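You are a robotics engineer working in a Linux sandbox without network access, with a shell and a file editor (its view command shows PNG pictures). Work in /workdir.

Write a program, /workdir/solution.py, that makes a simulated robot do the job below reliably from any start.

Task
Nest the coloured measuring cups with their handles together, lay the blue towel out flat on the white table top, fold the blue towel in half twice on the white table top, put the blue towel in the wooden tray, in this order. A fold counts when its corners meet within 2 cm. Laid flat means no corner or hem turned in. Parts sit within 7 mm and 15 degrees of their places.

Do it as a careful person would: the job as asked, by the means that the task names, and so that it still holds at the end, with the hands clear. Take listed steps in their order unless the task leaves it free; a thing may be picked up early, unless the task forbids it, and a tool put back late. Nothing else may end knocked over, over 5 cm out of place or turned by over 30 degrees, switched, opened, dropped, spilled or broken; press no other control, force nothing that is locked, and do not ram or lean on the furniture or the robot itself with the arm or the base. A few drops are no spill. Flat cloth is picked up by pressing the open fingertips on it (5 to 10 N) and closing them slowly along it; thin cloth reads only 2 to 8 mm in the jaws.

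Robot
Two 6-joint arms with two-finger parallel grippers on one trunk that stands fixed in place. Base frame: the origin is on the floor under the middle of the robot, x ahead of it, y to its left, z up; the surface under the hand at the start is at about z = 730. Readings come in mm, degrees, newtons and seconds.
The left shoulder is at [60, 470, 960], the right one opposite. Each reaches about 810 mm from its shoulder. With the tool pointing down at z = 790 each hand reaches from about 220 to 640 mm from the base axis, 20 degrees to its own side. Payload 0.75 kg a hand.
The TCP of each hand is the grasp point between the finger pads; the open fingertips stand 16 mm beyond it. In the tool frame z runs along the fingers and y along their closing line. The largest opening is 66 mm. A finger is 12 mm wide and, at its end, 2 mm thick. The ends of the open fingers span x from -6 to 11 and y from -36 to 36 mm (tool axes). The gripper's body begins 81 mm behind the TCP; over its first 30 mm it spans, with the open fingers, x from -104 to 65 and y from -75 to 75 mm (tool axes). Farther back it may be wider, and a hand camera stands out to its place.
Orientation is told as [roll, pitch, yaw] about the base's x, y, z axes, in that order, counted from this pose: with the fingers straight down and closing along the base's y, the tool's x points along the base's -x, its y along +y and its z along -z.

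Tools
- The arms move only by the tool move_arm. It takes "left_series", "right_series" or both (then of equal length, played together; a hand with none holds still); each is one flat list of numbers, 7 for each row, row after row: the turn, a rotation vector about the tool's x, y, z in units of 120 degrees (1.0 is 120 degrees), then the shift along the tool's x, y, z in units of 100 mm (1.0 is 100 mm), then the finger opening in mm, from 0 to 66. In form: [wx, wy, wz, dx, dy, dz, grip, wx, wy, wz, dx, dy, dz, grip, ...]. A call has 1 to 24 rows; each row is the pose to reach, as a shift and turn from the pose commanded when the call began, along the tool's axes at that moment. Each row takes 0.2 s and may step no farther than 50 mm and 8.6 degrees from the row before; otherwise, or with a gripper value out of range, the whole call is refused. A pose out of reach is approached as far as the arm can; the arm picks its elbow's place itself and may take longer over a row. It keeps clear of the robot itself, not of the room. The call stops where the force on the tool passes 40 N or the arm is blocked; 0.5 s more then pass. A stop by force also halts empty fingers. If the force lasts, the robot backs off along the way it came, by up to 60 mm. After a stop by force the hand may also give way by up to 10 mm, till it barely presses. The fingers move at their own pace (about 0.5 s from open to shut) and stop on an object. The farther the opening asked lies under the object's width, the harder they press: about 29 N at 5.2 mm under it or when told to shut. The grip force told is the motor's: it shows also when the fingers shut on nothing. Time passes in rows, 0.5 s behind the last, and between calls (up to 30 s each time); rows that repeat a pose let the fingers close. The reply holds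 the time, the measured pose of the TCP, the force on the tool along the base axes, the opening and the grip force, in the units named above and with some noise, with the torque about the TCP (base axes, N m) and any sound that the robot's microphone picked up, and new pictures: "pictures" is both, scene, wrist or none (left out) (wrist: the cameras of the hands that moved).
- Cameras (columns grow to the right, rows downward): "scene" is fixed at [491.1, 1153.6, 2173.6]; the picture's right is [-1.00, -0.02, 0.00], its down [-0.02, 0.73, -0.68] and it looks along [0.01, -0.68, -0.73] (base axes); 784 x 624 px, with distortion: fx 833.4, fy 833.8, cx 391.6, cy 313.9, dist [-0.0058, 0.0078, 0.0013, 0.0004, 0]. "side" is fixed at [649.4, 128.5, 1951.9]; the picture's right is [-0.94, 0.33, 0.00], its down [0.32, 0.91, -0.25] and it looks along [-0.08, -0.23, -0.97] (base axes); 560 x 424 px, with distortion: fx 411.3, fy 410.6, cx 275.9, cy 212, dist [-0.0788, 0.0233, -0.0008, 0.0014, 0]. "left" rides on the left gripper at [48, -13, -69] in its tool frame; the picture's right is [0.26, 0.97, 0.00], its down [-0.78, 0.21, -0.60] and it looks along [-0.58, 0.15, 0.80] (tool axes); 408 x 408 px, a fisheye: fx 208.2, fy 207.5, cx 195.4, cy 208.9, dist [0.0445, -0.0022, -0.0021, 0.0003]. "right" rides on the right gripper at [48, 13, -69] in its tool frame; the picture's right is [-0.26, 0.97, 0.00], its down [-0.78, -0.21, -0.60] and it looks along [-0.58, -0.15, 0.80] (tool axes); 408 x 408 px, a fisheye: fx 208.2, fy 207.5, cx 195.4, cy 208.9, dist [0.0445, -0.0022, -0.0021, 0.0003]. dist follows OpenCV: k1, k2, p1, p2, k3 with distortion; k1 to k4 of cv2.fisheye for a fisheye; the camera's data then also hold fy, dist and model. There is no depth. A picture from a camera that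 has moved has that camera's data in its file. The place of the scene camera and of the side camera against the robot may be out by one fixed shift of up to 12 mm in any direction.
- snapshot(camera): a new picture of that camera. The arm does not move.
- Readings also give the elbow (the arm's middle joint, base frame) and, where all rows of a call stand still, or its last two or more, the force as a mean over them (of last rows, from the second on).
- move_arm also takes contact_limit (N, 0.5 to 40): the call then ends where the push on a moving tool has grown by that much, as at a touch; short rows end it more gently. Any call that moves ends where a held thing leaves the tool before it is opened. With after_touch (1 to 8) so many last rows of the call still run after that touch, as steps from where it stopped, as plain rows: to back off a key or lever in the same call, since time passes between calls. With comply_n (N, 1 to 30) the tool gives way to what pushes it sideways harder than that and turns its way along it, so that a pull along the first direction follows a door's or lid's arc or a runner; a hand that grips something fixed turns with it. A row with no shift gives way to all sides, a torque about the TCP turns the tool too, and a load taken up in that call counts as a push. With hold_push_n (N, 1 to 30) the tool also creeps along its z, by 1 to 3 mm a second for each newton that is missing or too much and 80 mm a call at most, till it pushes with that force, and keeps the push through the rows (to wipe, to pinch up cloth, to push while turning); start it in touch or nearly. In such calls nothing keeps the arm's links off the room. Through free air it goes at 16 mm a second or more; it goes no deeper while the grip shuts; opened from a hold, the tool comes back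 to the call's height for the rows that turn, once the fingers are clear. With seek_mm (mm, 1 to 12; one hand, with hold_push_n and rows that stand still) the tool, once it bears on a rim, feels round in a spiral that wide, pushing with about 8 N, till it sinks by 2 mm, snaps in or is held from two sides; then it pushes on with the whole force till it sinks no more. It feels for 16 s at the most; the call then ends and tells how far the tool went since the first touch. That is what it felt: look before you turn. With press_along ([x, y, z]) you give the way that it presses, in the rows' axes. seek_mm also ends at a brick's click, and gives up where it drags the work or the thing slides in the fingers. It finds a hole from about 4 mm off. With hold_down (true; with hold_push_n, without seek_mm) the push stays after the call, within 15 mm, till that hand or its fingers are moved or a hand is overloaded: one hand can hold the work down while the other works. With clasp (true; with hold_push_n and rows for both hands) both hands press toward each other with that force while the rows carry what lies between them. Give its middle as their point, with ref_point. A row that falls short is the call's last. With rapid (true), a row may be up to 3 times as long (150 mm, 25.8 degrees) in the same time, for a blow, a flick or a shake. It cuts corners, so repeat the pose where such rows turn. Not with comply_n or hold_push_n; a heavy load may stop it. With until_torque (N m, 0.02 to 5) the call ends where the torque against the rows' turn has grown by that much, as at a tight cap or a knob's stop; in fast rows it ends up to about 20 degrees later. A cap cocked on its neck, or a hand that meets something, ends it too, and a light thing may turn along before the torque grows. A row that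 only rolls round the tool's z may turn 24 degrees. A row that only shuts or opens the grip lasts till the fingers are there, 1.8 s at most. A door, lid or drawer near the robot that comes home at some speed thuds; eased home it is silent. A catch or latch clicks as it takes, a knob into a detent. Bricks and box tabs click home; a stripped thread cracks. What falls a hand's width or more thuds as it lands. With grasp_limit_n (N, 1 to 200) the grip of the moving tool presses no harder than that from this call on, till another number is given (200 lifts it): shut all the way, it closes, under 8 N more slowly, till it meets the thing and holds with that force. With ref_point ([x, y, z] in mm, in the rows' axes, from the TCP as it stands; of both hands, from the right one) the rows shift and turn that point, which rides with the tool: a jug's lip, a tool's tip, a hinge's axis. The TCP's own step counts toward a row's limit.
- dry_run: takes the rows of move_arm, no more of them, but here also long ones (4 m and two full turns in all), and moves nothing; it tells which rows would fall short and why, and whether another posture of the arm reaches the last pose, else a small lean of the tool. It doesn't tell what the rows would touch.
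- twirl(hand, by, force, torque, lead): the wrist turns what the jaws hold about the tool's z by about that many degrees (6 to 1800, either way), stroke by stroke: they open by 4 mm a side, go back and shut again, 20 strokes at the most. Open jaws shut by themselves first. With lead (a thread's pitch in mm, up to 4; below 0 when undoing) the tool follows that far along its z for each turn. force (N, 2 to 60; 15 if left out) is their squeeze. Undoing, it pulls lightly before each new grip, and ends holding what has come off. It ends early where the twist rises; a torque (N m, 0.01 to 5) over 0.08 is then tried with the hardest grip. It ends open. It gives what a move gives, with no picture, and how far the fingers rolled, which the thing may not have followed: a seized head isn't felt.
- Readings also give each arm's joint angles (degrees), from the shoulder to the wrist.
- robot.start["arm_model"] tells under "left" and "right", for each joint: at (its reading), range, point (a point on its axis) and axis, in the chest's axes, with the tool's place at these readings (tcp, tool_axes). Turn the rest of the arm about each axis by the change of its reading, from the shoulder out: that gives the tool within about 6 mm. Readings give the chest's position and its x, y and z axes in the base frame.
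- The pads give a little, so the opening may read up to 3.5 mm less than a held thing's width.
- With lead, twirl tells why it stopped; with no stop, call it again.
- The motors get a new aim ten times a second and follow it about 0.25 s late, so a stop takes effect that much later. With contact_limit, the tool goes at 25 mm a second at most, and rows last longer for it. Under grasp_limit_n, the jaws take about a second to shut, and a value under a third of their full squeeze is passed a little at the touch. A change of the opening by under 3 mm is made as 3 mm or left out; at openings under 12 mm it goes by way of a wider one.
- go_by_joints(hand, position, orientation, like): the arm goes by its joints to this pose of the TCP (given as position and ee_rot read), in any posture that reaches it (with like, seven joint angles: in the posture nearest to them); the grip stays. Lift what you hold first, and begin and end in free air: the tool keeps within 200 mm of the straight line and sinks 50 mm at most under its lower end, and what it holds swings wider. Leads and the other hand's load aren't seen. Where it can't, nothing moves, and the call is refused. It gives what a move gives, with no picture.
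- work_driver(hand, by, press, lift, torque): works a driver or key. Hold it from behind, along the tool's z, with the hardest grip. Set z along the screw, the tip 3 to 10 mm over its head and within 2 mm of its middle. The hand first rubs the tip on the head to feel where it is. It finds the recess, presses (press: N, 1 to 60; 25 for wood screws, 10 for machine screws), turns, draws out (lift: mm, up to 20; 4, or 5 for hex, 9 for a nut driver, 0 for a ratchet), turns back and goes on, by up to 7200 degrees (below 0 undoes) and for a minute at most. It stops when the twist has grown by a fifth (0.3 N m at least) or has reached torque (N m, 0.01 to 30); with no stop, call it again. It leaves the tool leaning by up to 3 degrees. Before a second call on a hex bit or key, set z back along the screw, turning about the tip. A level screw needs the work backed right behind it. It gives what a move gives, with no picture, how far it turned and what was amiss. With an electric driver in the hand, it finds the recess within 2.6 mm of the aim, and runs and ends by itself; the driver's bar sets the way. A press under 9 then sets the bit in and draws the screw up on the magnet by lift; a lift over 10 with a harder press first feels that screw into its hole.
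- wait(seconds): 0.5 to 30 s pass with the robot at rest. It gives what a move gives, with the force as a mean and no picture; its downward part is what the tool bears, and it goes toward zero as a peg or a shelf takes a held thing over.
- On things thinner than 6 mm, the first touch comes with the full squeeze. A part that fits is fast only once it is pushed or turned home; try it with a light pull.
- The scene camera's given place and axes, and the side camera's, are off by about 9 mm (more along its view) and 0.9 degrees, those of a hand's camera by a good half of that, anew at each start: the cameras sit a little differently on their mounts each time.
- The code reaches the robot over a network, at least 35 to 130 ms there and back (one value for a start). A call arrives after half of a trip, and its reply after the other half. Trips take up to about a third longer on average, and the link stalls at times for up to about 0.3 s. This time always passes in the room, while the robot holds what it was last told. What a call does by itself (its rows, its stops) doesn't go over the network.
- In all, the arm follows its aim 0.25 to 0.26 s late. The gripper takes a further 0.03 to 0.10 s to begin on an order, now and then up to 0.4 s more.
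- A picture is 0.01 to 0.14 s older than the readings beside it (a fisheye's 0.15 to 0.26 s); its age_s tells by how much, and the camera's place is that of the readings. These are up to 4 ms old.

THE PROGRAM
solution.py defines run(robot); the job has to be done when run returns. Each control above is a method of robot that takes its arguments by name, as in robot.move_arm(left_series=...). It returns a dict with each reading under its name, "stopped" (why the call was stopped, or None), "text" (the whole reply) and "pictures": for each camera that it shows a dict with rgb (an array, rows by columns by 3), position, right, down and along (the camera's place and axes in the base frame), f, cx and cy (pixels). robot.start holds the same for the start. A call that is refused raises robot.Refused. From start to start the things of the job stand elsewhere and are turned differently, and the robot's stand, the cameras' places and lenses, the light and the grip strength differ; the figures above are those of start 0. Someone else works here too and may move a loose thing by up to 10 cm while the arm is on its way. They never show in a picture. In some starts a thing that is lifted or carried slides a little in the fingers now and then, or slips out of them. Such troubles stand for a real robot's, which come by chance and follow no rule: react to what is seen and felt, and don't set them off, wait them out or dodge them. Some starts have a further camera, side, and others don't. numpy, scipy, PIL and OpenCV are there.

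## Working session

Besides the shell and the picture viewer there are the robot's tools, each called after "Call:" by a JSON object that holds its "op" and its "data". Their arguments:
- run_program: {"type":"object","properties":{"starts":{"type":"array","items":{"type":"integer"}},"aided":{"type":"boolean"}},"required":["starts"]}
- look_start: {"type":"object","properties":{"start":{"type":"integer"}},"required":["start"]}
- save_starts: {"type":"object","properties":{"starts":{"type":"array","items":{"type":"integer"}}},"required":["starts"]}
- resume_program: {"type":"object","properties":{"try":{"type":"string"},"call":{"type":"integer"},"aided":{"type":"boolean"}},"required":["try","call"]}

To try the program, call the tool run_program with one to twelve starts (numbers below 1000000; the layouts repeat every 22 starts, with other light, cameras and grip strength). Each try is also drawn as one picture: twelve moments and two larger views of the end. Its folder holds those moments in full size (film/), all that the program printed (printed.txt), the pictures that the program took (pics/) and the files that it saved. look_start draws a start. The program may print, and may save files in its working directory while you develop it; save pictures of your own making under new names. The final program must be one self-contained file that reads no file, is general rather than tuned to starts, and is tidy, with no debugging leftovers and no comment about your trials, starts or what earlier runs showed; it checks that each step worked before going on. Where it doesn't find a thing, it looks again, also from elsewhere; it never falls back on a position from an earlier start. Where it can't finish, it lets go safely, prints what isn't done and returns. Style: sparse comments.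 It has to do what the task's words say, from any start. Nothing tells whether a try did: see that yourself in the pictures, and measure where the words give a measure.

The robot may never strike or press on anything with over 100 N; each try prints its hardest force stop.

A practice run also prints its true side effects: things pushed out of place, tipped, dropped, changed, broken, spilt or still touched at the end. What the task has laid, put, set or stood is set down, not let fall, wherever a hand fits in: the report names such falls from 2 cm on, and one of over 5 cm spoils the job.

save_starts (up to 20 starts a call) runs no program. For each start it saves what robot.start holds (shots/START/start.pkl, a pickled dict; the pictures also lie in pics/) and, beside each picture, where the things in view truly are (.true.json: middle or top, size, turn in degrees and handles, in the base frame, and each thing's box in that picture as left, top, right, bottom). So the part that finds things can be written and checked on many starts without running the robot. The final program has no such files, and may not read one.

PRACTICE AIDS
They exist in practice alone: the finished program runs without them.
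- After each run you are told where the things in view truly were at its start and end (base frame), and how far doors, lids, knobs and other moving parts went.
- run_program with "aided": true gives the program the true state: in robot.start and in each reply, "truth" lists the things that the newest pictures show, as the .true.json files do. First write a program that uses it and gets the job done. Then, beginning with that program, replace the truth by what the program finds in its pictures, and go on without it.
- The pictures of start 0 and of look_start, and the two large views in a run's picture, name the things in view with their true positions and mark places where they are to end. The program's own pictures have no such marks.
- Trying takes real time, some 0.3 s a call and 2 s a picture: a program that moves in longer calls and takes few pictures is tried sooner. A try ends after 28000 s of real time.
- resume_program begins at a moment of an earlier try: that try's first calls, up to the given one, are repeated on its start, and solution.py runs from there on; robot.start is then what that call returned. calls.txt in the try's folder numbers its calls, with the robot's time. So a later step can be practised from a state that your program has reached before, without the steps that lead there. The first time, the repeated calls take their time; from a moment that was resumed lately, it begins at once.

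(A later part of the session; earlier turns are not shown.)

```bash
cd /workdir; sed -n 236,345p src/p7_towel.py; cat dev/e3.py; cat dev/ybase.py; cat tmp/y.py
```

```text
        width = tauten(rig, lambda width: pair(330, 320, width), width, 455, 18)
        self.drape_away(lambda x, height: pair(x, height, width), 235 if width > 385 else HANG)
        self.withdraw([right])
        hem = self.retried(right, self.take_hem)
        return self.withdraw([left]) if hem is None else self.lay_roughly(hem)

    # From a bare hem to a flat towel

    def hems(self, chart):
        """Long hems that lie on top: how promising each is, its corners from the left, and whether it is near and clean."""
        found = []
        for a, b in itertools.permutations(chart.corners, 2):
            length = norm(b.tip - a.tip)
            if 335 < length < 455 and abs((b.tip - a.tip)[1]) > 200:
                score, bulge, near = chart.hem(a.tip, b.tip), chart.bulge(a.tip, b.tip), b.tip[1] < a.tip[1]
                print('   hem', a.tip[:2], b.tip[:2], round(score, 2), a.square, b.square, round(bulge))  # DEBUG
                if score > 0.6:
                    clean = a.square and b.square and length > 402 and bulge < 13 + len(self.laid)
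                    score += a.square + b.square + clean - bulge / 20 + near * (not self.laid)
                    if self.laid[-1:] == [near]:
                        score -= 1.5 if near and self.laid[-2:] != [True] * 2 else 5
                    found.append((score, (a, b) if near else (b, a), near and clean))
        return sorted(found, key=lambda option: -option[0])

    @staticmethod
    def crease_lean(arm, point, yaw):
        return next((lean for lean in range(20, 36, 2) if strain(arm, fingertips(point, yaw, lean)) < 556), 36)

    def threshold(self):
        """The least x at which the hands may start to lay the towel away from the robot."""
        return max(self.near - 20, 225)

    def site(self):
        """The middle of the place for the flat towel, and the bearing of its short sides."""
        free, taken = (cv2.distanceTransform(np.uint8(mask), cv2.DIST_L2, 5) * CELL for mask in (self.heights == 0, self.heights > 0))
        free -= taken
        s, t = np.meshgrid(np.linspace(-WIDTH / 2, WIDTH / 2 + 60, 12), [-LENGTH / 2, LENGTH / 2])
        best = -math.inf, None
        for angle in (-12, -8, -4, 0):
            d, n = heading(angle), heading(angle + 90)
            for x, y in itertools.product(range(390, 461, 10), range(-120, -29, 5)):
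                middle = np.array([x, y, TABLE])
                sides = middle + s[..., None] * d + t[..., None] * n
                camera = middle - 110 * d + (LENGTH / 2 + 45) * n
                ends = {arm: middle - side * 126 * d for arm, side in self.sides.items()}
                ends = {arm: fingertips(end, angle, self.crease_lean(arm, end, angle)) for arm, end in ends.items()}
                far_corner = norm((middle + WIDTH / 2 * d + LENGTH / 2 * n - self.rig.left.shoulder)[:2])
                margins = np.array([on_map(free, sides).min(), 15 + on_map(free, camera[None, None]).min(),
                                    sides[..., 0].min() - self.near + 15, max(10, 655 - far_corner),
                                    590 - max(strain(arm, T) for arm, T in ends.items()), 20 + 2 * clearance(ends[self.rig.left]), -45 - y])
                best = max(best, (-np.exp(-margins / 10).sum(), (middle, angle)), key=lambda option: option[0])
        return best[1]

    def corner_grips(self, chart, corners, hem):
        """Pinches at the corners whose ridges run along the hem between them, or None."""
        poses = {}
        for arm, corner in corners.items():
            bites = sorted(self.bites(chart, corner), key=lambda bite: -abs(heading(bite[1]) @ hem))
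            poses[arm] = self.pinch_pose(arm, bites, 30, (0, 180))
        return None if any(T is None for T in poses.values()) else poses

    def holding(self, hem, middle, angle, slack):
        """The distance at which the hands about stretch the hem, and their poses as they carry it across the given place."""
        rig, d, n = self.rig, heading(angle), heading(angle + 90)
        yaws = {arm: side * np.clip(side * (yaw_at(arm, arm.wanted()) + wrap(angle - 90 - bearing(hem))), -170, 100)
                for arm, side in self.sides.items()}

        def pair(s, height, width, tilt=0):
            return {arm: outstretched(arm, tilted(fingertips(middle + s * d + side * width / 2 * n + UP * height, yaws[arm]), tilt, angle))
                    for arm, side in self.sides.items()}

        return norm(tip_of(rig.left.wanted()) - tip_of(rig.right.wanted())) + np.clip(LENGTH - 7 - norm(hem), 0, slack), pair

    def drape_away(self, pair, hang):
        """Lays hanging cloth down from the table's near edge on. pair gives the hands' poses for an x and a height."""
        start = self.threshold()
        sweep(self.rig, [pair(start, 1.25 * hang)], 30)
        sweep(self.rig, [pair(start + x, height) for x, height in draping(hang, hang + 65)])

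    def lay_roughly(self, hem):
        """Lays the towel away from the robot by the corners in the hands, which leaves the other two clean."""
        rig = self.rig
        width, pair = self.holding(hem, np.array([0, self.middle, TABLE]), 0, 10)
        self.laid.append(False)
        self.used = 'rough'  # DEBUG
        sweep(rig, [pair(370, 200, width - 10)], 30)
        width = tauten(rig, lambda width: pair(400, 320, width), width - 6, width + 30, 9)
        self.drape_away(lambda x, height: pair(x, height, width), HANG)
        self.withdraw(rig.arms)

    def lay_flat(self, corners):
        """Lifts the towel by its clean near hem and draws it down toward the robot. Tells whether it could try."""
        rig, poses = self.rig, {}
        for (arm, side), corner in zip(self.sides.items(), corners):
            yaw = corner.inward - 45 * side
            point = corner.apex + 11 * heading(yaw) + (3 + PINCH / 2 + 2 * (self.misses % 4)) * heading(yaw + 90 * side)
            poses[arm] = self.pinch_pose(arm, [(point, yaw)], 0, (0, 180))
            if poses[arm] is None:
                return False
        self.used = 'F'  # DEBUG
        middle, angle = self.site()
        d, n, hang = heading(angle), heading(angle + 90), WIDTH - PINCH - 6
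        self.pinch(poses)
        width, pair = self.holding(corners[1].tip - corners[0].tip, middle, angle, 50)
        self.laid.append(True)
        self.lays += 1
        sweep(rig, [pair(-30, 200, width - 10)], 30)
        width = tauten(rig, lambda width: pair(60, 320, width), width - 6, width + 5, 11)
        start = next(s for s in range(290, 0, -10) if norm((middle + s * d + width / 2 * n - rig.left.shoulder)[:2]) < 735)
        end = WIDTH / 2 - hang + 11
import random, traceback, os
OUT=[]
def own(o): return np.array(o['own_corners'])
def pairs(o):
    c=own(o); return max(round(norm(c[0]-c[3])),round(norm(c[1]-c[2]))),max(round(norm(c[0]-c[1])),round(norm(c[2]-c[3])))
Rig0,Nesting0,Towel0,run0=Rig,Nesting,Towel,run
def mark(rec,m): OUT.append(m); print('##',m,len(rec.log)-1,round(rec.t),truth_of(rec))
class Rig(Rig0):
    def __init__(s,rec): Rig0.__init__(s,rec); rec.rig=s
class Nesting(Nesting0):
    def survey(s): Nesting0.survey(s); keep(s,'survey.pkl')
    def finish(s): Nesting0.finish(s); keep(s); mark(s.rig.robot,f'N{round(s.rig.robot.t)}/{len(s.failed)}')
    def fetch(s,cup): mark(s.rig.robot,'fetch'); Nesting0.fetch(s,cup)
    def adjust(s,*a):
        r=Nesting0.adjust(s,*a)
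        if r and a: mark(s.rig.robot,'nudge')
        return r
class Towel(Towel0):
    used=None; o=None
    def mark(s,m): mark(s.rig.robot,m)
    def scan(s):
        chart=Towel0.scan(s); rec=s.rig.robot; s.o=o=truth_towel(rec); share=chart.area/LENGTH/WIDTH; used,s.used=s.used,None
        note(rec,'scan',share=share,used=used,laid=list(s.laid),truth=o)
        if used=='rough': s.mark('r')
        elif used in('F','P'): s.mark(used+(str(flaw(o).max()) if o else ''))
        elif used=='h': s.mark('h'+(str(min(pairs(o))) if o else ''))
        elif used=='q': s.mark('q'+(str(spread4(own(o))) if o else ''))
        return chart
    def trail(s):
        l=Towel0.trail(s); s.mark('t'); return l
    def lies_flat(s,chart,roughly=0):
        r=Towel0.lies_flat(s,chart,roughly)
        if not roughly: note(s.rig.robot,'flat',ok=r,flaw=s.o and flaw(s.o),far=chart.flaws(*SIZES[0])); OUT[-1]+='+' if r else '-'
        return r
    def folded(s,chart,folds):
        r=Towel0.folded(chart,folds); note(s.rig.robot,'folded',folds=folds,ok=r,flaws=chart.misfit(*SIZES[folds]),box=chart.whole and chart.rectangle(),truth=truth_towel(s.rig.robot)); OUT[-1]+='+' if r else '-'
        if folds==2 and chart.whole and chart.misfit(*SIZES[2])<30: s.closeups(chart)
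        return r
    def closeups(s,chart):
        box=chart.rectangle(); rig=s.rig; intray=box[0,1]<-380; arm=rig.right if intray else rig.left
        corner=max(box,key=lambda c:c[0]+c[1]) if intray else box[0]
        try:
            for yaw in ((0,90) if intray else (0,-90)):
                T=outstretched(arm,fingertips(corner-45*heading(yaw)+UP*(85 if intray else 60),yaw))
                if clearance(T)>0 and not s.touches(T) and reach_for(arm,T) is not None:
                    bring(rig,{arm:shifted(T,UP*60)}); rig.follow({arm:[T]}); rig.look(arm); note(rig.robot,'closeup',yaw=yaw,corner=corner,intray=intray); rig.follow({arm:[shifted(T,UP*60)]})
        except Trouble as e: print('closeup',e)
    def __init__(s,*a):
        Towel0.__init__(s,*a); s.rig.robot.towel=s
    def pat(s,box): Towel0.pat(s,box); s.used='P'
    def fold_once(s,chart): global SKEW; SKEW=random.Random(os.urandom(4)).choice([(-1.5,3.5),(-3,5.5)]); OUT.append('k%d'%SKEW[1]); note(s.rig.robot,'fold1',box=chart.rectangle(),skew=SKEW); Towel0.fold_once(s,chart); s.used='h'
    def fold_again(s,box): note(s.rig.robot,'fold2',box=box); Towel0.fold_again(s,box); s.used='q'
    def stow(s,box): note(s.rig.robot,'stow',box=box); Towel0.stow(s,box); OUT.append('s')
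    def stowed(s):
        ok=Towel0.stowed(s); o=truth_towel(s.rig.robot); note(s.rig.robot,'stowed',ok=ok,truth=o,tray=s.tray); OUT.pop()
        s.mark(f"s{spread4(own(o)) if o else ''}{'+' if ok else '-'}"); return ok
    def recover(s):
        import sys; e=sys.exc_info()[1]
        if not isinstance(e,Trouble): print(traceback.format_exc())
        note(s.rig.robot,'trouble',e=str(e)); s.used=None; s.mark('!'+str(e)[4:16].replace(' ','_'))
        Towel0.recover(s)
def run(robot):
    global QUIET; QUIET=True
    rec=Rec(robot); rec.limit=LIMIT
    try:
        run0(rec); OUT.append('END%d'%rec.t)
        while rec.t<LIMIT-420 and hasattr(rec.__dict__.get('towel'),'rig'): rec.towel.finish(); park(rec.rig,*rec.rig.arms); OUT.append('END%d'%rec.t)
    except Timeout: OUT.append('TIMEOUT')
    except Exception as e: print(traceback.format_exc()); OUT.append('CRASH '+repr(e)[:60])
    finally: rec.save(); pickle.dump(RES,open('res.pkl','wb')); say(' '.join(OUT))
LIMIT=1450
import os,glob,traceback
RUN,CALL='066_start72',514
def pop():
    for f in sorted(glob.glob('/workdir/tmp/q/*.todo')):
        try: os.rename(f,f[:-5]+'.done'); return open(f[:-5]+'.done').read()
        except OSError: pass
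class Lab(Towel):
    def setup(s,rec):
        s.rec=rec; s.G=gauge('055_start72'); s.heights=np.zeros(MAP.shape[:2],np.float32); s.lane=(-400,200); s.near=205
    def corners(s):
        s.rec.snapshot(camera='scene'); return carry(s.G,truth_towel(s.rec)['own_corners'])
    def tell(s,name,d=None):
        c=s.corners(); o=truth_towel(s.rec)
        if d is None: say(name,round(s.rec.t),'h',round(norm(c[0]-c[3])),round(norm(c[1]-c[2])),'|',round(norm(c[0]-c[1])),round(norm(c[2]-c[3])),(c-[0,0,730]).round().astype(int).tolist(),'top',o['top_z']); return c
        m=c[:3].mean(0); say(name,round(s.rec.t),'q',spread4(c),'q3',spread4(c[:3]),np.c_[(c-m)@heading(d),(c-m)@heading(d+90),c[:,2]-730].round().astype(int).tolist(),'top',o['top_z'],[a.width for a in s.rig.arms]); return c
    def shot(s,name,*cams):
        s.rig.note(s.rec.wait(seconds=0.5))
        for c in cams: s.rec.snapshot(camera=c)
        note(s.rec,name,tips=[tip_of(a.tool()) for a in s.rig.arms],w=[a.width for a in s.rig.arms])
    def finish1(s):
        cr=[e for e in pickle.load(open(f'/workdir/runs/{RUN}/res.pkl','rb')) if e['label']=='crease' and e['call']<CALL][-1]; ends=cr['ends']
        s.find_crease=lambda *a:(ends.mean(0),norm(ends[1]-ends[0]),bearing(ends[1]-ends[0])+90,cr['leans']); s.pinch_crease=lambda *a:None
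        s.fold_once(None); del s.find_crease,s.pinch_crease
    def ab(s,name):
        c=s.corners(); say(name,round(s.rec.t),'q',spread4(c),(c-[0,0,730]).round().astype(int).tolist(),'tips',[(tip_of(a.tool())-[0,0,730]).round().astype(int).tolist() for a in s.rig.arms],[a.width for a in s.rig.arms],'top',truth_towel(s.rec)['top_z']); return c
    def grabtest(s,depth,opening,thickness,push,end=14,share=0.5,k=2,lift=True):
        rig,R=s.rig,s.rig.right; box=s.scan().rectangle(); park(rig,rig.left); c0=s.ab('before'); a,b=box[k],box[k-3]; inward=bearing(b-a)+90; pin=a+share*(b-a)+depth*heading(inward); d=-heading(inward)
        lean=next((l for l in range(0,40,3) if strain(R,astride(pin,inward,end,thickness,l))<570),40); P=lambda o:astride(pin,inward,o,thickness,lean)
        hover(rig,{R:P(opening)},opening); alight(rig,{R:P(opening)}); s.shot('take0','right')
        os_=steps(opening,end); stroke(rig,{R:[shifted(P(o),UP*2) for o in os_]},os_,push); s.shot('take1','right'); s.ab('rubbed'); nip(rig,[R]); s.shot('take2','right','scene'); s.ab('taken')
        T=R.wanted(); sweep(rig,[{R:outstretched(R,shifted(T,x*d+UP*h))} for x,h in((0,12),(-20,60),(10,60),(50,60))],15); s.shot('drag','right','scene'); s.ab('dragged')
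        sweep(rig,[{R:outstretched(R,shifted(T,x*d+UP*h))} for x,h in((60,30),(70,5))],15); rig.fingers([R],24); rig.move(R,*[outstretched(R,shifted(T,x*d+UP*h)) for x,h in((78,15),(88,40),(88,90))],step=10); s.shot('free','scene'); s.ab('free')
    def reopen(s):
        rub(s.rig,s.rig.arms,52,4); rise(s.rig,s.rig.arms)
def run(robot):
    global QUIET; QUIET=True
    global RUN,CALL; code=pop(); RUN,CALL=code.split()[1],int(code.split()[2]); rec=Rec(robot); rig=resume(rec,RUN,CALL); T=Lab(rig,[]); T.setup(rec); t0=time.time()
    try: exec(code,dict(globals(),T=T,rig=rig,rec=rec,L=rig.left,R=rig.right))
    except Exception as e: say(traceback.format_exc()[-500:])
    finally: rec.save(); pickle.dump(RES,open('res.pkl','wb')); say('clock',round(t0)%10000,round(time.time())%10000)
exec(open('/workdir/tmp/rs.py').read())
def ysheet(rs,cols=6,size=300,only=None,half=110):
    ims=[]
    for r in rs:
        r=runs(r)[0]; log=load(r)
        for e in res(r):
            if 'tips' not in e or only and not re.match(only,e['label']): continue
            for j in range(e['call']-2,e['call']+1):
                n,k,x=log[j]
                if n!='snapshot' or any(log[i][0]!='snapshot' for i in range(j,e['call']+1)): continue
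                p=x['pictures'][k['camera']]; o=[t for t in things(x) if 'towel' in t['name']]
                if k['camera'] in('scene','side'): im=crop(p,o[0]['centre'] if o else (420,-90,760),half if k['camera']=='scene' else int(half*0.75),size)
                else: im=np.ascontiguousarray(cv2.resize(p['rgb'][...,::-1],(size,size),interpolation=cv2.INTER_AREA if size<408 else cv2.INTER_CUBIC))
                ims.append(label(im,r[:3]+' '+e['label']))
    sheet(ims,cols)
if __name__=='__main__':
    a=[x for x in sys.argv[1:] if '=' not in x]; k={x.split('=')[0]:(int(x.split('=')[1]) if x.split('=')[1].isdigit() else x.split('=')[1]) for x in sys.argv[1:] if '=' in x}; ysheet(a,**k)
```

```bash
cd /workdir; cat src/p5_cloth.py; cat src/p2_arm.py; cat tmp/f1.py
```

```text
# ---------------------------------------------------------------- seeing the towel and the tray

LENGTH, WIDTH = 430.0, 292.0
CHECKS = 36.0
TRAY = 288.0, 228.0, 30.0
TRAY_FLOOR = 6.0
MAP = np.stack(np.meshgrid(np.arange(130, 800, CELL), np.arange(-740, 360, CELL), [TABLE]), -1)[:, :, 0]


def disc(radius):
    return cv2.getStructuringElement(cv2.MORPH_ELLIPSE, (2 * round(radius / CELL) + 1,) * 2)


def on_map(image, points):
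    return sample(image, (np.asarray(points)[..., :2] - MAP[0, 0, :2]) / CELL)


def blueness(view):
    r, g, b = cv2.split(view.image)
    return np.minimum(b - r, 3.5 * np.minimum(g - r, b - g)) / (b + r + 0.1)


def woodness(view):
    return np.float32((view.hue > 14) & (view.hue < 48)) * (5 * view.saturation - 1).clip(0, 1)


def mosaic(views, measure, level):
    """Lays a measure of the pictures out on MAP, favouring near views. Also tells which cells were seen."""
    points = MAP + UP * (level - TABLE)
    total = weight = 0
    for view in views:
        uv = view.project(points)
        share = sample(unblocked(view), uv) * np.float32(300 / norm(points - view.pose[:3, 3])) ** 8
        total, weight = total + share * sample(measure(view), uv), weight + share
    return total / (weight + 1e-9), weight > 1e-4


def largest_patch(mask):
    count, labels, stats, _ = cv2.connectedComponentsWithStats(np.uint8(mask))
    if count < 2:
        return np.zeros(mask.shape, np.uint8)
    return np.uint8(binary_fill_holes(labels == 1 + stats[1:, cv2.CC_STAT_AREA].argmax()))


def outline_of(mask):
    """The mask's edge as points CELL apart, anticlockwise from above."""
    contour = max(cv2.findContours(mask, cv2.RETR_EXTERNAL, cv2.CHAIN_APPROX_NONE)[0], key=len)[::-1, 0]
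    points = MAP[contour[:, 1], contour[:, 0]]
    points = (points + np.roll(points, 1, 0) + np.roll(points, -1, 0)) / 3
    run = np.r_[0, norm(np.diff(points, axis=0)).cumsum()]
    return np.stack([np.interp(np.arange(0, run[-1], CELL), run, p) for p in points.T], 1)


def line_through(points):
    """A point and a direction, running from the first of the points to the last."""
    dx, dy, x, y = cv2.fitLine(np.float32(points[:, :2]), cv2.DIST_HUBER, 2, 0.01, 0.01)[:, 0]
    along = np.array([dx, dy, 0.0])
    return np.array([x, y, TABLE]), along * (1 if along @ (points[-1] - points[0]) > 0 else -1)


def crossing(first, second):
    (p, u), (q, v) = first, second
    return p + u * np.cross(q - p, v)[2] / (np.cross(u, v)[2] + 1e-9)


class Corner:
    """A place where the outline turns; blunt is how much of its apex is missing."""

    def __init__(self, points):
        middle = len(points) // 2
        for start, end, missing in ((13, 36, 15), (6, 28, 8)):
            before = line_through(points[middle - end:middle - start + 1])
            after = line_through(points[middle + start:middle + end + 1])
            self.angle = 180 - (bearing(after[1]) - bearing(before[1]) + 90) % 360 + 90
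            self.inward = bearing(after[1]) + self.angle / 2
            self.apex = crossing(before, after) if self.angle > 20 else points[middle]
            self.blunt = norm(points - self.apex).min()
            self.tip = self.apex + heading(self.inward) * max(0, self.blunt - 5)
            self.square = abs(self.angle - 90) < 14 and self.blunt < missing
            if self.square:
                break


class Chart:
    """The towel as seen from above."""

    def __init__(self, views, level=TABLE + 1):
        self.views = views
        self.shade, seen = mosaic(views, blueness, level)
        strongest = cv2.dilate(self.shade, disc(7))
        blue = (self.shade > 0.07) & (self.shade > 0.4 * strongest) & (cv2.dilate(strongest, disc(20)) > 0.22)
        self.mask = largest_patch(cv2.morphologyEx(np.uint8(blue), cv2.MORPH_CLOSE, disc(24)))
        self.area = self.mask.sum() * CELL**2
        self.found = self.area > 2500
        self.corners, self.whole = [], False
        if not self.found:
            return
        self.middle = MAP[self.mask > 0].mean(0)
        self.outline = points = outline_of(self.mask)
        unseen = on_map(cv2.dilate(np.uint8(~seen), disc(12)), points[None])[0] > 0
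        self.whole = not unseen.any()
        back, on = unit(points - np.roll(points, 20, 0)), unit(np.roll(points, -20, 0) - points)
        turning = np.degrees(np.arctan2(np.cross(back, on)[:, 2], (back * on).sum(1)))
        for k in np.flatnonzero((turning > 42) & (turning == maximum_filter1d(turning, 41, mode="wrap"))):
            near = np.arange(k - 36, k + 37) % len(points)
            if not unseen[near[23:-23]].any():
                self.corners.append(Corner(points[near]))

    def hem(self, start, end):
        """From 0 to 1, how well the checks to the left of this line run along it."""
        along = unit(end - start)
        s, t = np.meshgrid(np.arange(30, norm(end - start) - 30, CELL), np.arange(8, 62, CELL))
        points = start + s[..., None] * along + t[..., None] * np.cross(UP, along)
        strip, cloth = on_map(self.shade, points), on_map(self.mask, points)
        size = 27, 27
        level = cv2.blur(strip, size)
        stripes = sum(cv2.blur((cv2.blur(strip, way) - level) ** 2, size) for way in ((27, 1), (1, 27)))
        return float((cloth * stripes / (cv2.blur((strip - level) ** 2, size) + 1e-4)).mean())

    def weave(self, point):
        """The bearing of the checks around this point, give or take right angles."""
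        slope = cv2.Sobel(self.shade, -1, 1, 0) + 1j * cv2.Sobel(self.shade, -1, 0, 1)
        weights = np.exp(-(norm(MAP - point) / 28) ** 2) * self.mask
        return math.degrees(np.angle((weights * slope**4 / (np.abs(slope) ** 2 + 1e-6)).sum())) / 4

    def bites(self, corner, opening):
        """The two pinches nearest to the corner that have both fingertips on the cloth and a ridge along the weave."""
        points = MAP[norm(MAP - corner.tip) < 90]
        cloth, found = cv2.erode(self.mask, disc(3)), []
        first = corner.inward + (self.weave(corner.tip + 32 * heading(corner.inward)) - corner.inward) % 90
        for yaw in (first, first - 90):
            pads = np.array([s * heading(yaw) + t * opening / 2 * heading(yaw + 90) for s in (-8, 8) for t in (-1, 1)])
            costs = norm(points - corner.tip) + 100 * (1 - on_map(cloth, points[:, None] + pads)).sum(1)
            found.append((costs.min(), points[costs.argmin()], yaw))
        return [(point, yaw) for _, point, yaw in sorted(found, key=lambda option: option[0])]

    def edge(self, point, inward, stretch):
        """How far inward from point the cloth begins, over a stretch counted to the left; 0 if that is not seen."""
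        s, t = np.meshgrid(np.arange(-40, 41), np.arange(*stretch, CELL))
        first = on_map(self.mask, point + s[..., None] * heading(inward) + t[..., None] * heading(inward + 90)).argmax(1)
        return np.percentile(s[0, first[first > 0]], 30) if (first > 0).mean() > 0.6 else 0.0

    def bulge(self, start, end):
        """How far the outline keeps away from this line."""
        return norm(np.linspace(start, end, 30)[:, None] - self.outline).min(1).max()

    def rectangle(self):
        """The corners of four lines fitted to the outline, anticlockwise, with the nearer long side first."""
        points = self.outline
        box = np.array([at(p, TABLE) for p in cv2.boxPoints(cv2.minAreaRect(np.float32(points[:, :2])))])
        box = box if np.cross(box[1] - box[0], box[2] - box[1])[2] > 0 else box[::-1]
        for _ in range(2):
            ways = unit(np.roll(box, -1, 0) - box)
            nearest = np.cross(ways, points[:, None] - box)[..., 2].argmin(1)
            sides = [points[nearest == k] for k in range(4)]
            if min(map(len, sides)) >= 10:
                lines = [line_through(side[(side @ way).argsort()]) for side, way in zip(sides, ways)]
                box = np.array([crossing(lines[k - 1], lines[k]) for k in range(4)])
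        sides = np.roll(box, -1, 0) - box
        return np.roll(box, -(norm(sides) + np.roll(norm(sides), 2) - 0.1 * sides[:, 1]).argmax(), 0)

    def misfit(self, deep, wide):
        """How far the outline is from a rectangle of this size, on the whole."""
        if not self.whole:
            return math.inf
        box = self.rectangle()
        sides = np.roll(box, -1, 0) - box
        dents = np.cross(unit(sides), self.outline[:, None] - box)[..., 2].min(1)
        slant = (norm(box[0] - box[2]) - norm(box[1] - box[3])) / 2
        print('   misfit', norm(sides), round(dents.max()), round(dents.min()), round(slant))  # DEBUG
        return np.abs(np.r_[1.3 * dents, norm(sides) - [wide, deep] * 2, slant]).max()

    def flaws(self, deep, wide):
        """The like, judged corner by corner, and how much of the bluntest corner is missing."""
        if not self.whole:
            return math.inf, math.inf
        box, points, apexes, blunts, skews = self.rectangle(), self.outline, [], [], []
        for k in range(4):
            outward = unit(unit(box[k] - box[k - 1]) + unit(box[k] - box[k - 3]))
            near = points[((points @ outward).argmax() + np.arange(-36, 37)) % len(points)]
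            before, after = line_through(near[:24]), line_through(near[49:])
            apexes.append(crossing(before, after))
            blunts.append(((apexes[-1] - near) @ outward).min())
            skews.append(abs(wrap(bearing(after[1]) - bearing(before[1]) - 90)))
        sides = np.roll(apexes, -1, 0) - apexes
        dent = np.cross(unit(sides), points[:, None] - apexes)[..., 2].min(1).max()
        print('   flaws', norm(sides), round(dent), np.round(skews), np.round(blunts))  # DEBUG
        return max(dent, *skews, *np.abs(norm(sides) - [wide, deep] * 2) - 2), max(blunts)


def dark_stripe(shade, point, way, along):
    """How far along way the middle of the nearest dark stripe lies from point."""
    s, t = np.meshgrid(np.arange(-CHECKS, CHECKS + 1, CELL), np.arange(8, 62, CELL))
    profile, weights = on_map(shade, point + s[..., None] * way + t[..., None] * along).mean(0), np.hanning(s.shape[1])
    wave = (profile - np.average(profile, weights=weights)) * weights * np.exp(2j * np.pi * s[0] / CHECKS)
    return np.angle(wave.sum()) * CHECKS / (2 * np.pi)


def hanging_length(view, top):
    """How far the towel reaches down from top, seen from the left."""
    aside, down = np.meshgrid(np.arange(-130, 131, CELL), np.arange(0, top[2] - TABLE, CELL))
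    uv = view.project(top + aside[..., None] * heading(0) - down[..., None] * UP)
    blue = cv2.morphologyEx(np.uint8(sample(blueness(view), uv) > 0.08), cv2.MORPH_CLOSE, disc(20))
    return down[largest_patch(blue) > 0].max(initial=0)


def find_tray(views):
    """The tray's pose, with x along it, or None."""
    wood, seen = mosaic(views, woodness, TABLE + TRAY[2])
    layers = np.float32(np.dstack([wood * seen, seen]))
    x, y = np.meshgrid(*[np.arange(-180, 181, CELL)] * 2)

    def mean(weights):
        sums = cv2.filter2D(layers, -1, np.float32(weights / weights.sum()), borderType=cv2.BORDER_CONSTANT)
        return (sums[..., 0] + 0.07) / (sums[..., 1] + 0.14)

    near = np.min([norm((MAP - view.pose[:3, 3])[..., :2]) for view in views], 0) < 330
    best = 0.42, None
    for yaw in range(-90, 90, 3):
        along, across = heading(yaw), heading(yaw + 90)
        outside = np.maximum(np.abs(x * along[0] + y * along[1]) - TRAY[0] / 2, np.abs(x * across[0] + y * across[1]) - TRAY[1] / 2)
        scores = mean((outside < 0) * np.where(outside < -20, 0.1, 1)) - mean((outside >= 0) & (outside < 16))
        cell = np.unravel_index((scores * near).argmax(), scores.shape)
        if scores[cell] > best[0]:
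            best = scores[cell], standing(*MAP[cell][:2], yaw, TABLE + TRAY_FLOOR)
    print('   tray', round(float(best[0]), 2), None if best[1] is None else (best[1][:2, 3], round(yaw_of(best[1]))))  # DEBUG
    return best[1]


def near_edge(views):
    """The x from which on the table is there."""
    top, _ = mosaic(views, lambda view: np.float32((view.saturation < 0.2) | (blueness(view) > 0.07)), TABLE)
    rows = np.abs(MAP[:, 0, 1] + 100) < 200
    gaps = MAP[0, (top[rows].mean(0) < 0.7) & (MAP[0, :, 0] < 330), 0]
    return gaps.max(initial=MAP[0, 0, 0])

# ---------------------------------------------------------------- arms

JOINTS = [0, 1, 3, 4, 5, 6]
STIFFNESS = np.array([3700.0, 3700.0, 4500.0, 2000.0, 2000.0, 1000.0])  # N mm per degree
STAND_FRONT, STAND_TOP = 187.0, 855.0


def finger_points(opening, side):
    """Points on the edges of one finger, in the tool's frame."""
    s = np.linspace(0, 1, 12)[:, None, None]
    tip = np.array([[-6, 0, 15], [11, 0, 15], [-6, 3, 15], [11, 3, 15]])
    root = np.array([[-22, 0, -62], [22, 0, -62], [-22, 44, -62], [22, 44, -62]])
    return (tip + s * (root - tip) + [0, opening / 2, 0]).reshape(-1, 3) * [1, side, 1]


HAND = np.vstack([finger_points(50, -1), finger_points(50, 1),
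                  [[x, y, -58] for x in (35, 68) for y in (-32, 0, 32)],
                  [[x, side * y, -81] for x, y in ((-104, 10), (-60, 45), (0, 75), (35, 55), (65, 10)) for side in (-1, 1)],
                  [[-104, 0, -125]],
                  [50 * heading(angle) + UP * z for angle in range(0, 360, 45) for z in (-130, -200)]])


def clearance(T):
    """How far the hand, in one pose or each of many, stays from the robot's stand."""
    x, z = (T[..., k, :3] @ HAND.T + T[..., k, 3:] for k in (0, 2))
    return np.where(z < STAND_TOP, x - STAND_FRONT, 999).min(-1)


class Arm:
    """Kinematics of one arm. errors holds those of its joint readings, camera mount and base, six each."""

    def __init__(self, name, start):
        model, chest = start["arm_model"][name], np.array(start["chest position"], float).round()
        self.name = name
        self.zero = np.array(model["at"])[JOINTS]
        self.points = np.array(model["point"])[JOINTS] + chest
        self.axes = unit(np.array(model["axis"])[JOINTS])
        self.limits = np.array(model["range"])[JOINTS]
        self.home = pose(model["tcp"] + chest, Rotation.from_matrix(np.array(model["tool_axes"]).T).as_matrix())
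        self.shoulder = self.points[1]
        self.errors = np.zeros(18)
        self.blur = 0.0
        self.read(start)
        self.mount = inv(self.forward(self.q)) @ View(start["pictures"][name]).pose
        self.goal = self.q.copy()
        self.aim = None
        self.way = np.zeros(6)
        self.offset = np.zeros(3)
        self.grip = OPEN

    def forward(self, q, jacobian=False):
        R, t, axes, points = np.eye(3), np.zeros(3), [], []
        for axis, point, angle in zip(self.axes, self.points, q - self.zero):
            axes.append(R @ axis)
            points.append(R @ point + t)
            R = R @ turn(axis * angle)
            t = points[-1] - R @ point
        T = pose(t, R) @ self.home
        if not jacobian:
            return T
        axes = np.array(axes)
        return T, np.vstack([np.radians(np.cross(axes, T[:3, 3] - points).T), axes.T])

    def miss(self, q, target):
        T, J = self.forward(q, True)
        return np.r_[target[:3, 3] - T[:3, 3], turn_of(target[:3, :3] @ T[:3, :3].T)], J

    def solve(self, target, q=None):
        """Joint readings at which the tool truly has this pose; None if out of reach."""
        q = (self.goal if q is None else q) + self.errors[:6]
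        target = inv(self.base(self.errors)) @ shifted(target, self.offset)
        for _ in range(40):
            e, J = self.miss(q, target)
            if np.abs(e).max() < 0.01:
                q = q - self.errors[:6]
                return q if self.room(q) > 0 else None
            step = np.linalg.solve(J.T @ J + 1e-3 * np.eye(6), J.T @ e)
            q = q + step * min(1, 15 / np.abs(step).max())
        return None

    def seed(self, target):
        """Joint angles near those of a usual posture for this pose."""
        azimuth = bearing(target[:3, 3] - self.shoulder)
        roll = wrap(bearing(-target[:3, 0]) - azimuth)
        side = np.sign(self.axes[0, 2])
        return np.array([side * azimuth, 30, 80, 0, 70, -side * roll])

    def room(self, q):
        """Least distance to a joint's limit or to the stretched elbow."""
        spare = np.minimum(q - self.limits[:, 0], self.limits[:, 1] - q) - 1
        return min(spare.min(), q[2] + self.errors[2] - 24)

    def read(self, reply):
        told = np.array(reply[self.name + "_joint angles"])[JOINTS]
        R = Rotation.from_euler("xyz", reply[self.name + "_ee_rot"], degrees=True).as_matrix() @ DOWN
        e, J = self.miss(told, pose(reply[self.name + "_position"], R))
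        self.q = told + np.linalg.solve(J.T @ J + 2 * np.eye(6), J.T @ e)
        self.width, self.squeeze = reply[self.name + "_width"], reply[self.name + "_grasp_force"]
        self.force = np.array(reply.get(self.name + "_mean force", reply[self.name + "_ft_force"]))

    def base(self, errors):
        return pose(self.shoulder) @ nudge(errors[12:]) @ pose(-self.shoulder)

    def tool(self, q=None):
        return self.base(self.errors) @ self.forward((self.q if q is None else q) + self.errors[:6])

    def wanted(self):
        return shifted(self.tool(self.goal), -self.offset)

    def trim(self, height=True):
        """Makes up, from now on, for what the tool misses its goal by in free air."""
        error = (self.tool() - self.wanted())[:3, 3]
        self.offset[:2] -= (0.7 * error[:2]).clip(-2.5, 2.5)
        self.offset[2] = (self.offset[2] - height * error[2]).clip(-9, 9)

    def holds(self):
        return self.grip == 0 and self.width > 0.8

    def camera(self, q, errors=None):
        errors = self.errors if errors is None else errors
        return self.base(errors) @ self.forward(q + errors[:6]) @ self.mount @ nudge(errors[6:12])

    def lag(self, q, way):
        """How far each joint stays off its aim when it moves the given way (-1 to 1)."""
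        T = self.forward(q)
        reach = norm((T[:3, 3] - 200 * T[:3, 2] - self.shoulder)[:2])
        rising = np.array([-0.15, 0.35, -0.1, -0.13, -0.25, -0.2])
        falling = np.array([0.15, 0.0052 * reach, 0.85, 0.13, 0.25, 0.2])
        return (rising + falling) / 2 + way * (rising - falling) / 2

    def aims(self, goals, push=0.0):
        """Joint aims that make the soft joints follow these goals, pressing down with push newtons."""
        aims = []
        for q in goals:
            step = q - self.goal
            self.way = np.where(np.abs(step) > 0.02, np.sign(step), self.way)
            self.goal = q
            torque = -push * np.degrees(self.forward(q, True)[1][2])
            aims.append(q - self.lag(q, self.way) + torque / STIFFNESS)
        return aims


class Rig:
    """Moves the arms in the true frame and takes their pictures."""

    def __init__(self, robot):
        self.robot = robot
        self.left, self.right = self.arms = [Arm(name, robot.start) for name in ("left", "right")]
        self.stopped = None

    def note(self, reply):
        for arm in self.arms:
            arm.read(reply)
        self.stopped = reply["stopped"] or ("out of reach" if "out of reach" in reply["text"] else None)

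    def command(self, arm, aim):
        """Goes by the joints; unlike rows, this does not depend on what was commanded before."""
        T = arm.forward(aim)
        angles = Rotation.from_matrix(T[:3, :3] @ DOWN).as_euler("xyz", degrees=True)
        try:
            self.note(self.robot.go_by_joints(hand=arm.name, position=T[:3, 3].tolist(), orientation=angles.tolist(),
                                              like=np.insert(aim, 2, 0).tolist()))
        except self.robot.Refused as refusal:
            self.stopped = str(refusal)
        arm.aim = arm.q.copy() if self.stopped else aim

    def jump(self, arm, q):
        self.command(arm, arm.aims([q])[0])
        self.check_stop([arm])

    def check_stop(self, arms):
        """After a stop the arms are told to stay where they are."""
        reason = self.stopped
        if reason:
            for arm in arms:
                arm.goal, arm.way = arm.q.copy(), np.zeros(6)
                self.command(arm, arm.aims([arm.goal])[0])
            raise Trouble(f"move stopped: {reason}")

    def send(self, aims, grips=None, landed=False, **options):
        """Plays joint aims, given per arm as lists of equal length, with an opening for each.

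        Cloth that buckles between fingers on the table counts as lost now and then; landed plays on through that.
        """
        arms, rows = list(aims), []
        last = {arm: arm.aim for arm in arms}
        for k in range(len(aims[arms[0]])):
            steps = [gap(arm.forward(last[arm]), arm.forward(aims[arm][k])) for arm in arms]
            parts = max(1, *(math.ceil(max(d / 46, a / 8)) for d, a in steps))
            for s in np.arange(1, parts + 1) / parts:
                rows.append({arm: (last[arm] + s * (aims[arm][k] - last[arm]),
                                   grips[arm][k] if grips and arm in grips else arm.grip) for arm in arms})
            last = {arm: aims[arm][k] for arm in arms}
        while rows:
            series, played = {}, 24
            for arm in arms:
                origin, numbers = inv(arm.forward(arm.aim)), []
                for row in rows[:played]:
                    arm.aim, arm.grip = row[arm]
                    T = origin @ arm.forward(arm.aim)
                    numbers += [*turn_of(T[:3, :3]) / 120, *T[:3, 3] / 100, arm.grip]
                series[arm.name + "_series"] = [float(x) for x in numbers]
            self.note(self.robot.move_arm(**series, **options))
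            lost = landed and re.search(r"row (\d+).*left the tool", self.stopped or "")
            if lost:
                played = int(lost[1])
                for arm in arms:
                    self.command(arm, rows[played - 1][arm][0])
            else:
                self.check_stop(arms)
            rows = rows[played:]

    def follow(self, paths, step=35.0, swing=7.0):
        """Takes each arm along straight lines through its list of poses, all arms in step."""
        goals = {arm: [arm.goal] for arm in paths}
        last = {arm: arm.wanted() for arm in paths}
        for targets in zip(*paths.values()):
            targets = dict(zip(paths, targets))
            gaps = [gap(last[arm], T) for arm, T in targets.items()]
            count = max(1, *(math.ceil(max(d / step, a / swing)) for d, a in gaps))
            for arm, T in targets.items():
                for s in np.arange(1, count + 1) / count:
                    q = arm.solve(blend(last[arm], T, s), goals[arm][-1])
                    if q is None:
                        raise Trouble(f"the {arm.name} hand cannot reach {T[:3, 3].round()}")
                    goals[arm].append(q)
            last = targets
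        self.send({arm: arm.aims(qs[1:]) for arm, qs in goals.items()})

    def move(self, arm, *targets, **pace):
        self.follow({arm: targets}, **pace)

    def travel(self, goals):
        """Takes each arm to its joint angles along a straight line in joint space."""
        count = 1
        for arm, q in goals.items():
            arm.offset[:2] = 0
            poses = [arm.forward(arm.goal + s * (q - arm.goal)) for s in np.linspace(0, 1, 9)]
            d, a = np.max([gap(A, B) for A, B in zip(poses, poses[1:])], 0) * 8
            count = max(count, math.ceil(d / 42), math.ceil(a / 7.5))
        shares = np.arange(1, count + 1) / count
        self.send({arm: arm.aims([arm.goal + s * (q - arm.goal) for s in shares]) for arm, q in goals.items()})

    def lower(self, targets, heights, step=4.0):
        """Descends in stages to these heights over the targets; the first stage has to end in free air."""
        for stage, height in enumerate(heights):
            for arm in targets if stage else ():
                arm.trim(height=stage == 1)
            self.follow({arm: [shifted(T, UP * height)] for arm, T in targets.items()}, step=step)

    def fingers(self, arms, opening, step=OPEN):
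        rows = max(1, int(min(abs(arm.grip - opening) for arm in arms) / step))
        grips = {arm: np.linspace(arm.grip, opening, rows + 1)[1:] for arm in arms}
        self.send({arm: [arm.aim] * rows for arm in arms}, grips)

    def look(self, *arms):
        """Pictures from the hands at rest, with their cameras' true poses."""
        self.note(self.robot.wait(seconds=0.5))
        views = [View(self.robot.snapshot(camera=arm.name)["pictures"][arm.name]) for arm in arms]
        for view, arm in zip(views, arms):
            view.arm, view.q, view.opening, view.pose = arm, arm.q.copy(), arm.width, arm.camera(arm.q)
        return [balance(view) for view in views]
exec(open('/workdir/tmp/rs.py').read())
for r in runs(sys.argv[1]):
    try: R=res(r); G=gauge(r)
    except Exception as e: continue
    tr=lambda s:(s.get('truth') or s['o']) and carry(G,(s.get('truth') or s['o'])['own_corners'])
    flat=None; st=None
    for i,s in enumerate(R):
        L=s['label']; c=tr(s)
        if L=='fold1':
            p=flat; order=np.argsort(-p[:,1]); top=sorted(order[:2],key=lambda k:p[k,0]); bot=sorted(order[2:],key=lambda k:p[k,0]); st=1
            say('==',r[9:],s['call'],'skew',s.get('skew'),'flat z',(p[[top[0],bot[0],top[1],bot[1]],2]-730).round(),'flaw',flaw(dict(own_corners=p)))
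        if L=='crease': say('   crease shifts',s['shifts'].round(),'stripe',s['stripe'],'ends',s['ends'][:,:2].round().tolist(),'mid err',[(round((s['ends'][k]-(flat[top[k]]+flat[bot[k]])/2)@unit(flat[top[k]]-flat[bot[k]]))) for k in(0,1)])
        if L=='scan' and c is not None:
            if s['used']=='h':
                a=unit(at(c[top[0]]+c[bot[0]]-c[top[1]]-c[bot[1]],0)); n=np.cross(a,UP)
                say('   half held',np.round([(c[top[0]]-c[bot[0]])@v for v in(a,n)]),'trail',np.round([(c[top[1]]-c[bot[1]])@v for v in(a,n)]),'z',(c[[top[0],bot[0],top[1],bot[1]],2]-730).round())
            flat=c
        if st and c is not None and (L in('bite','uhang','uland','umid','upeek','uclosed','taken','landed','stowed') or L=='scan' and s['used']=='q'):
            # layers from the bottom: outer trail, inner trail, inner held, outer held
            q=c[[top[1],bot[1],bot[0],top[0]]]; ang=-15
            if L in('landed','stowed'): ang=-90
            d,n=heading(ang),heading(ang+90)
            if L in('bite','uhang','uland','umid'):
                t=s['tips'][0]; say('   ',L.ljust(7),'trail in-out',np.round([(q[1]-q[0])@v for v in(d,n,UP)]),'z',(q[:2,2]-730).round(),'x',q[:2,0].round(),'held from tip in/out',norm(q[2:]-t).round(),'w',s['w'])
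            else: say('   ',L.ljust(7),str(spread4(q)).rjust(3),np.c_[(q-q[0])@d,(q-q[0])@n,q[:,2]-730].round().astype(int).tolist(),'at',q[0,:2].round(),s.get('w',''),('est %s ahead %d'%(s['corner'][:2].round(),s['ahead'])) if L=='upeek' else '')
        if L=='trouble' and st: say('    !',s['e'][:70])
```

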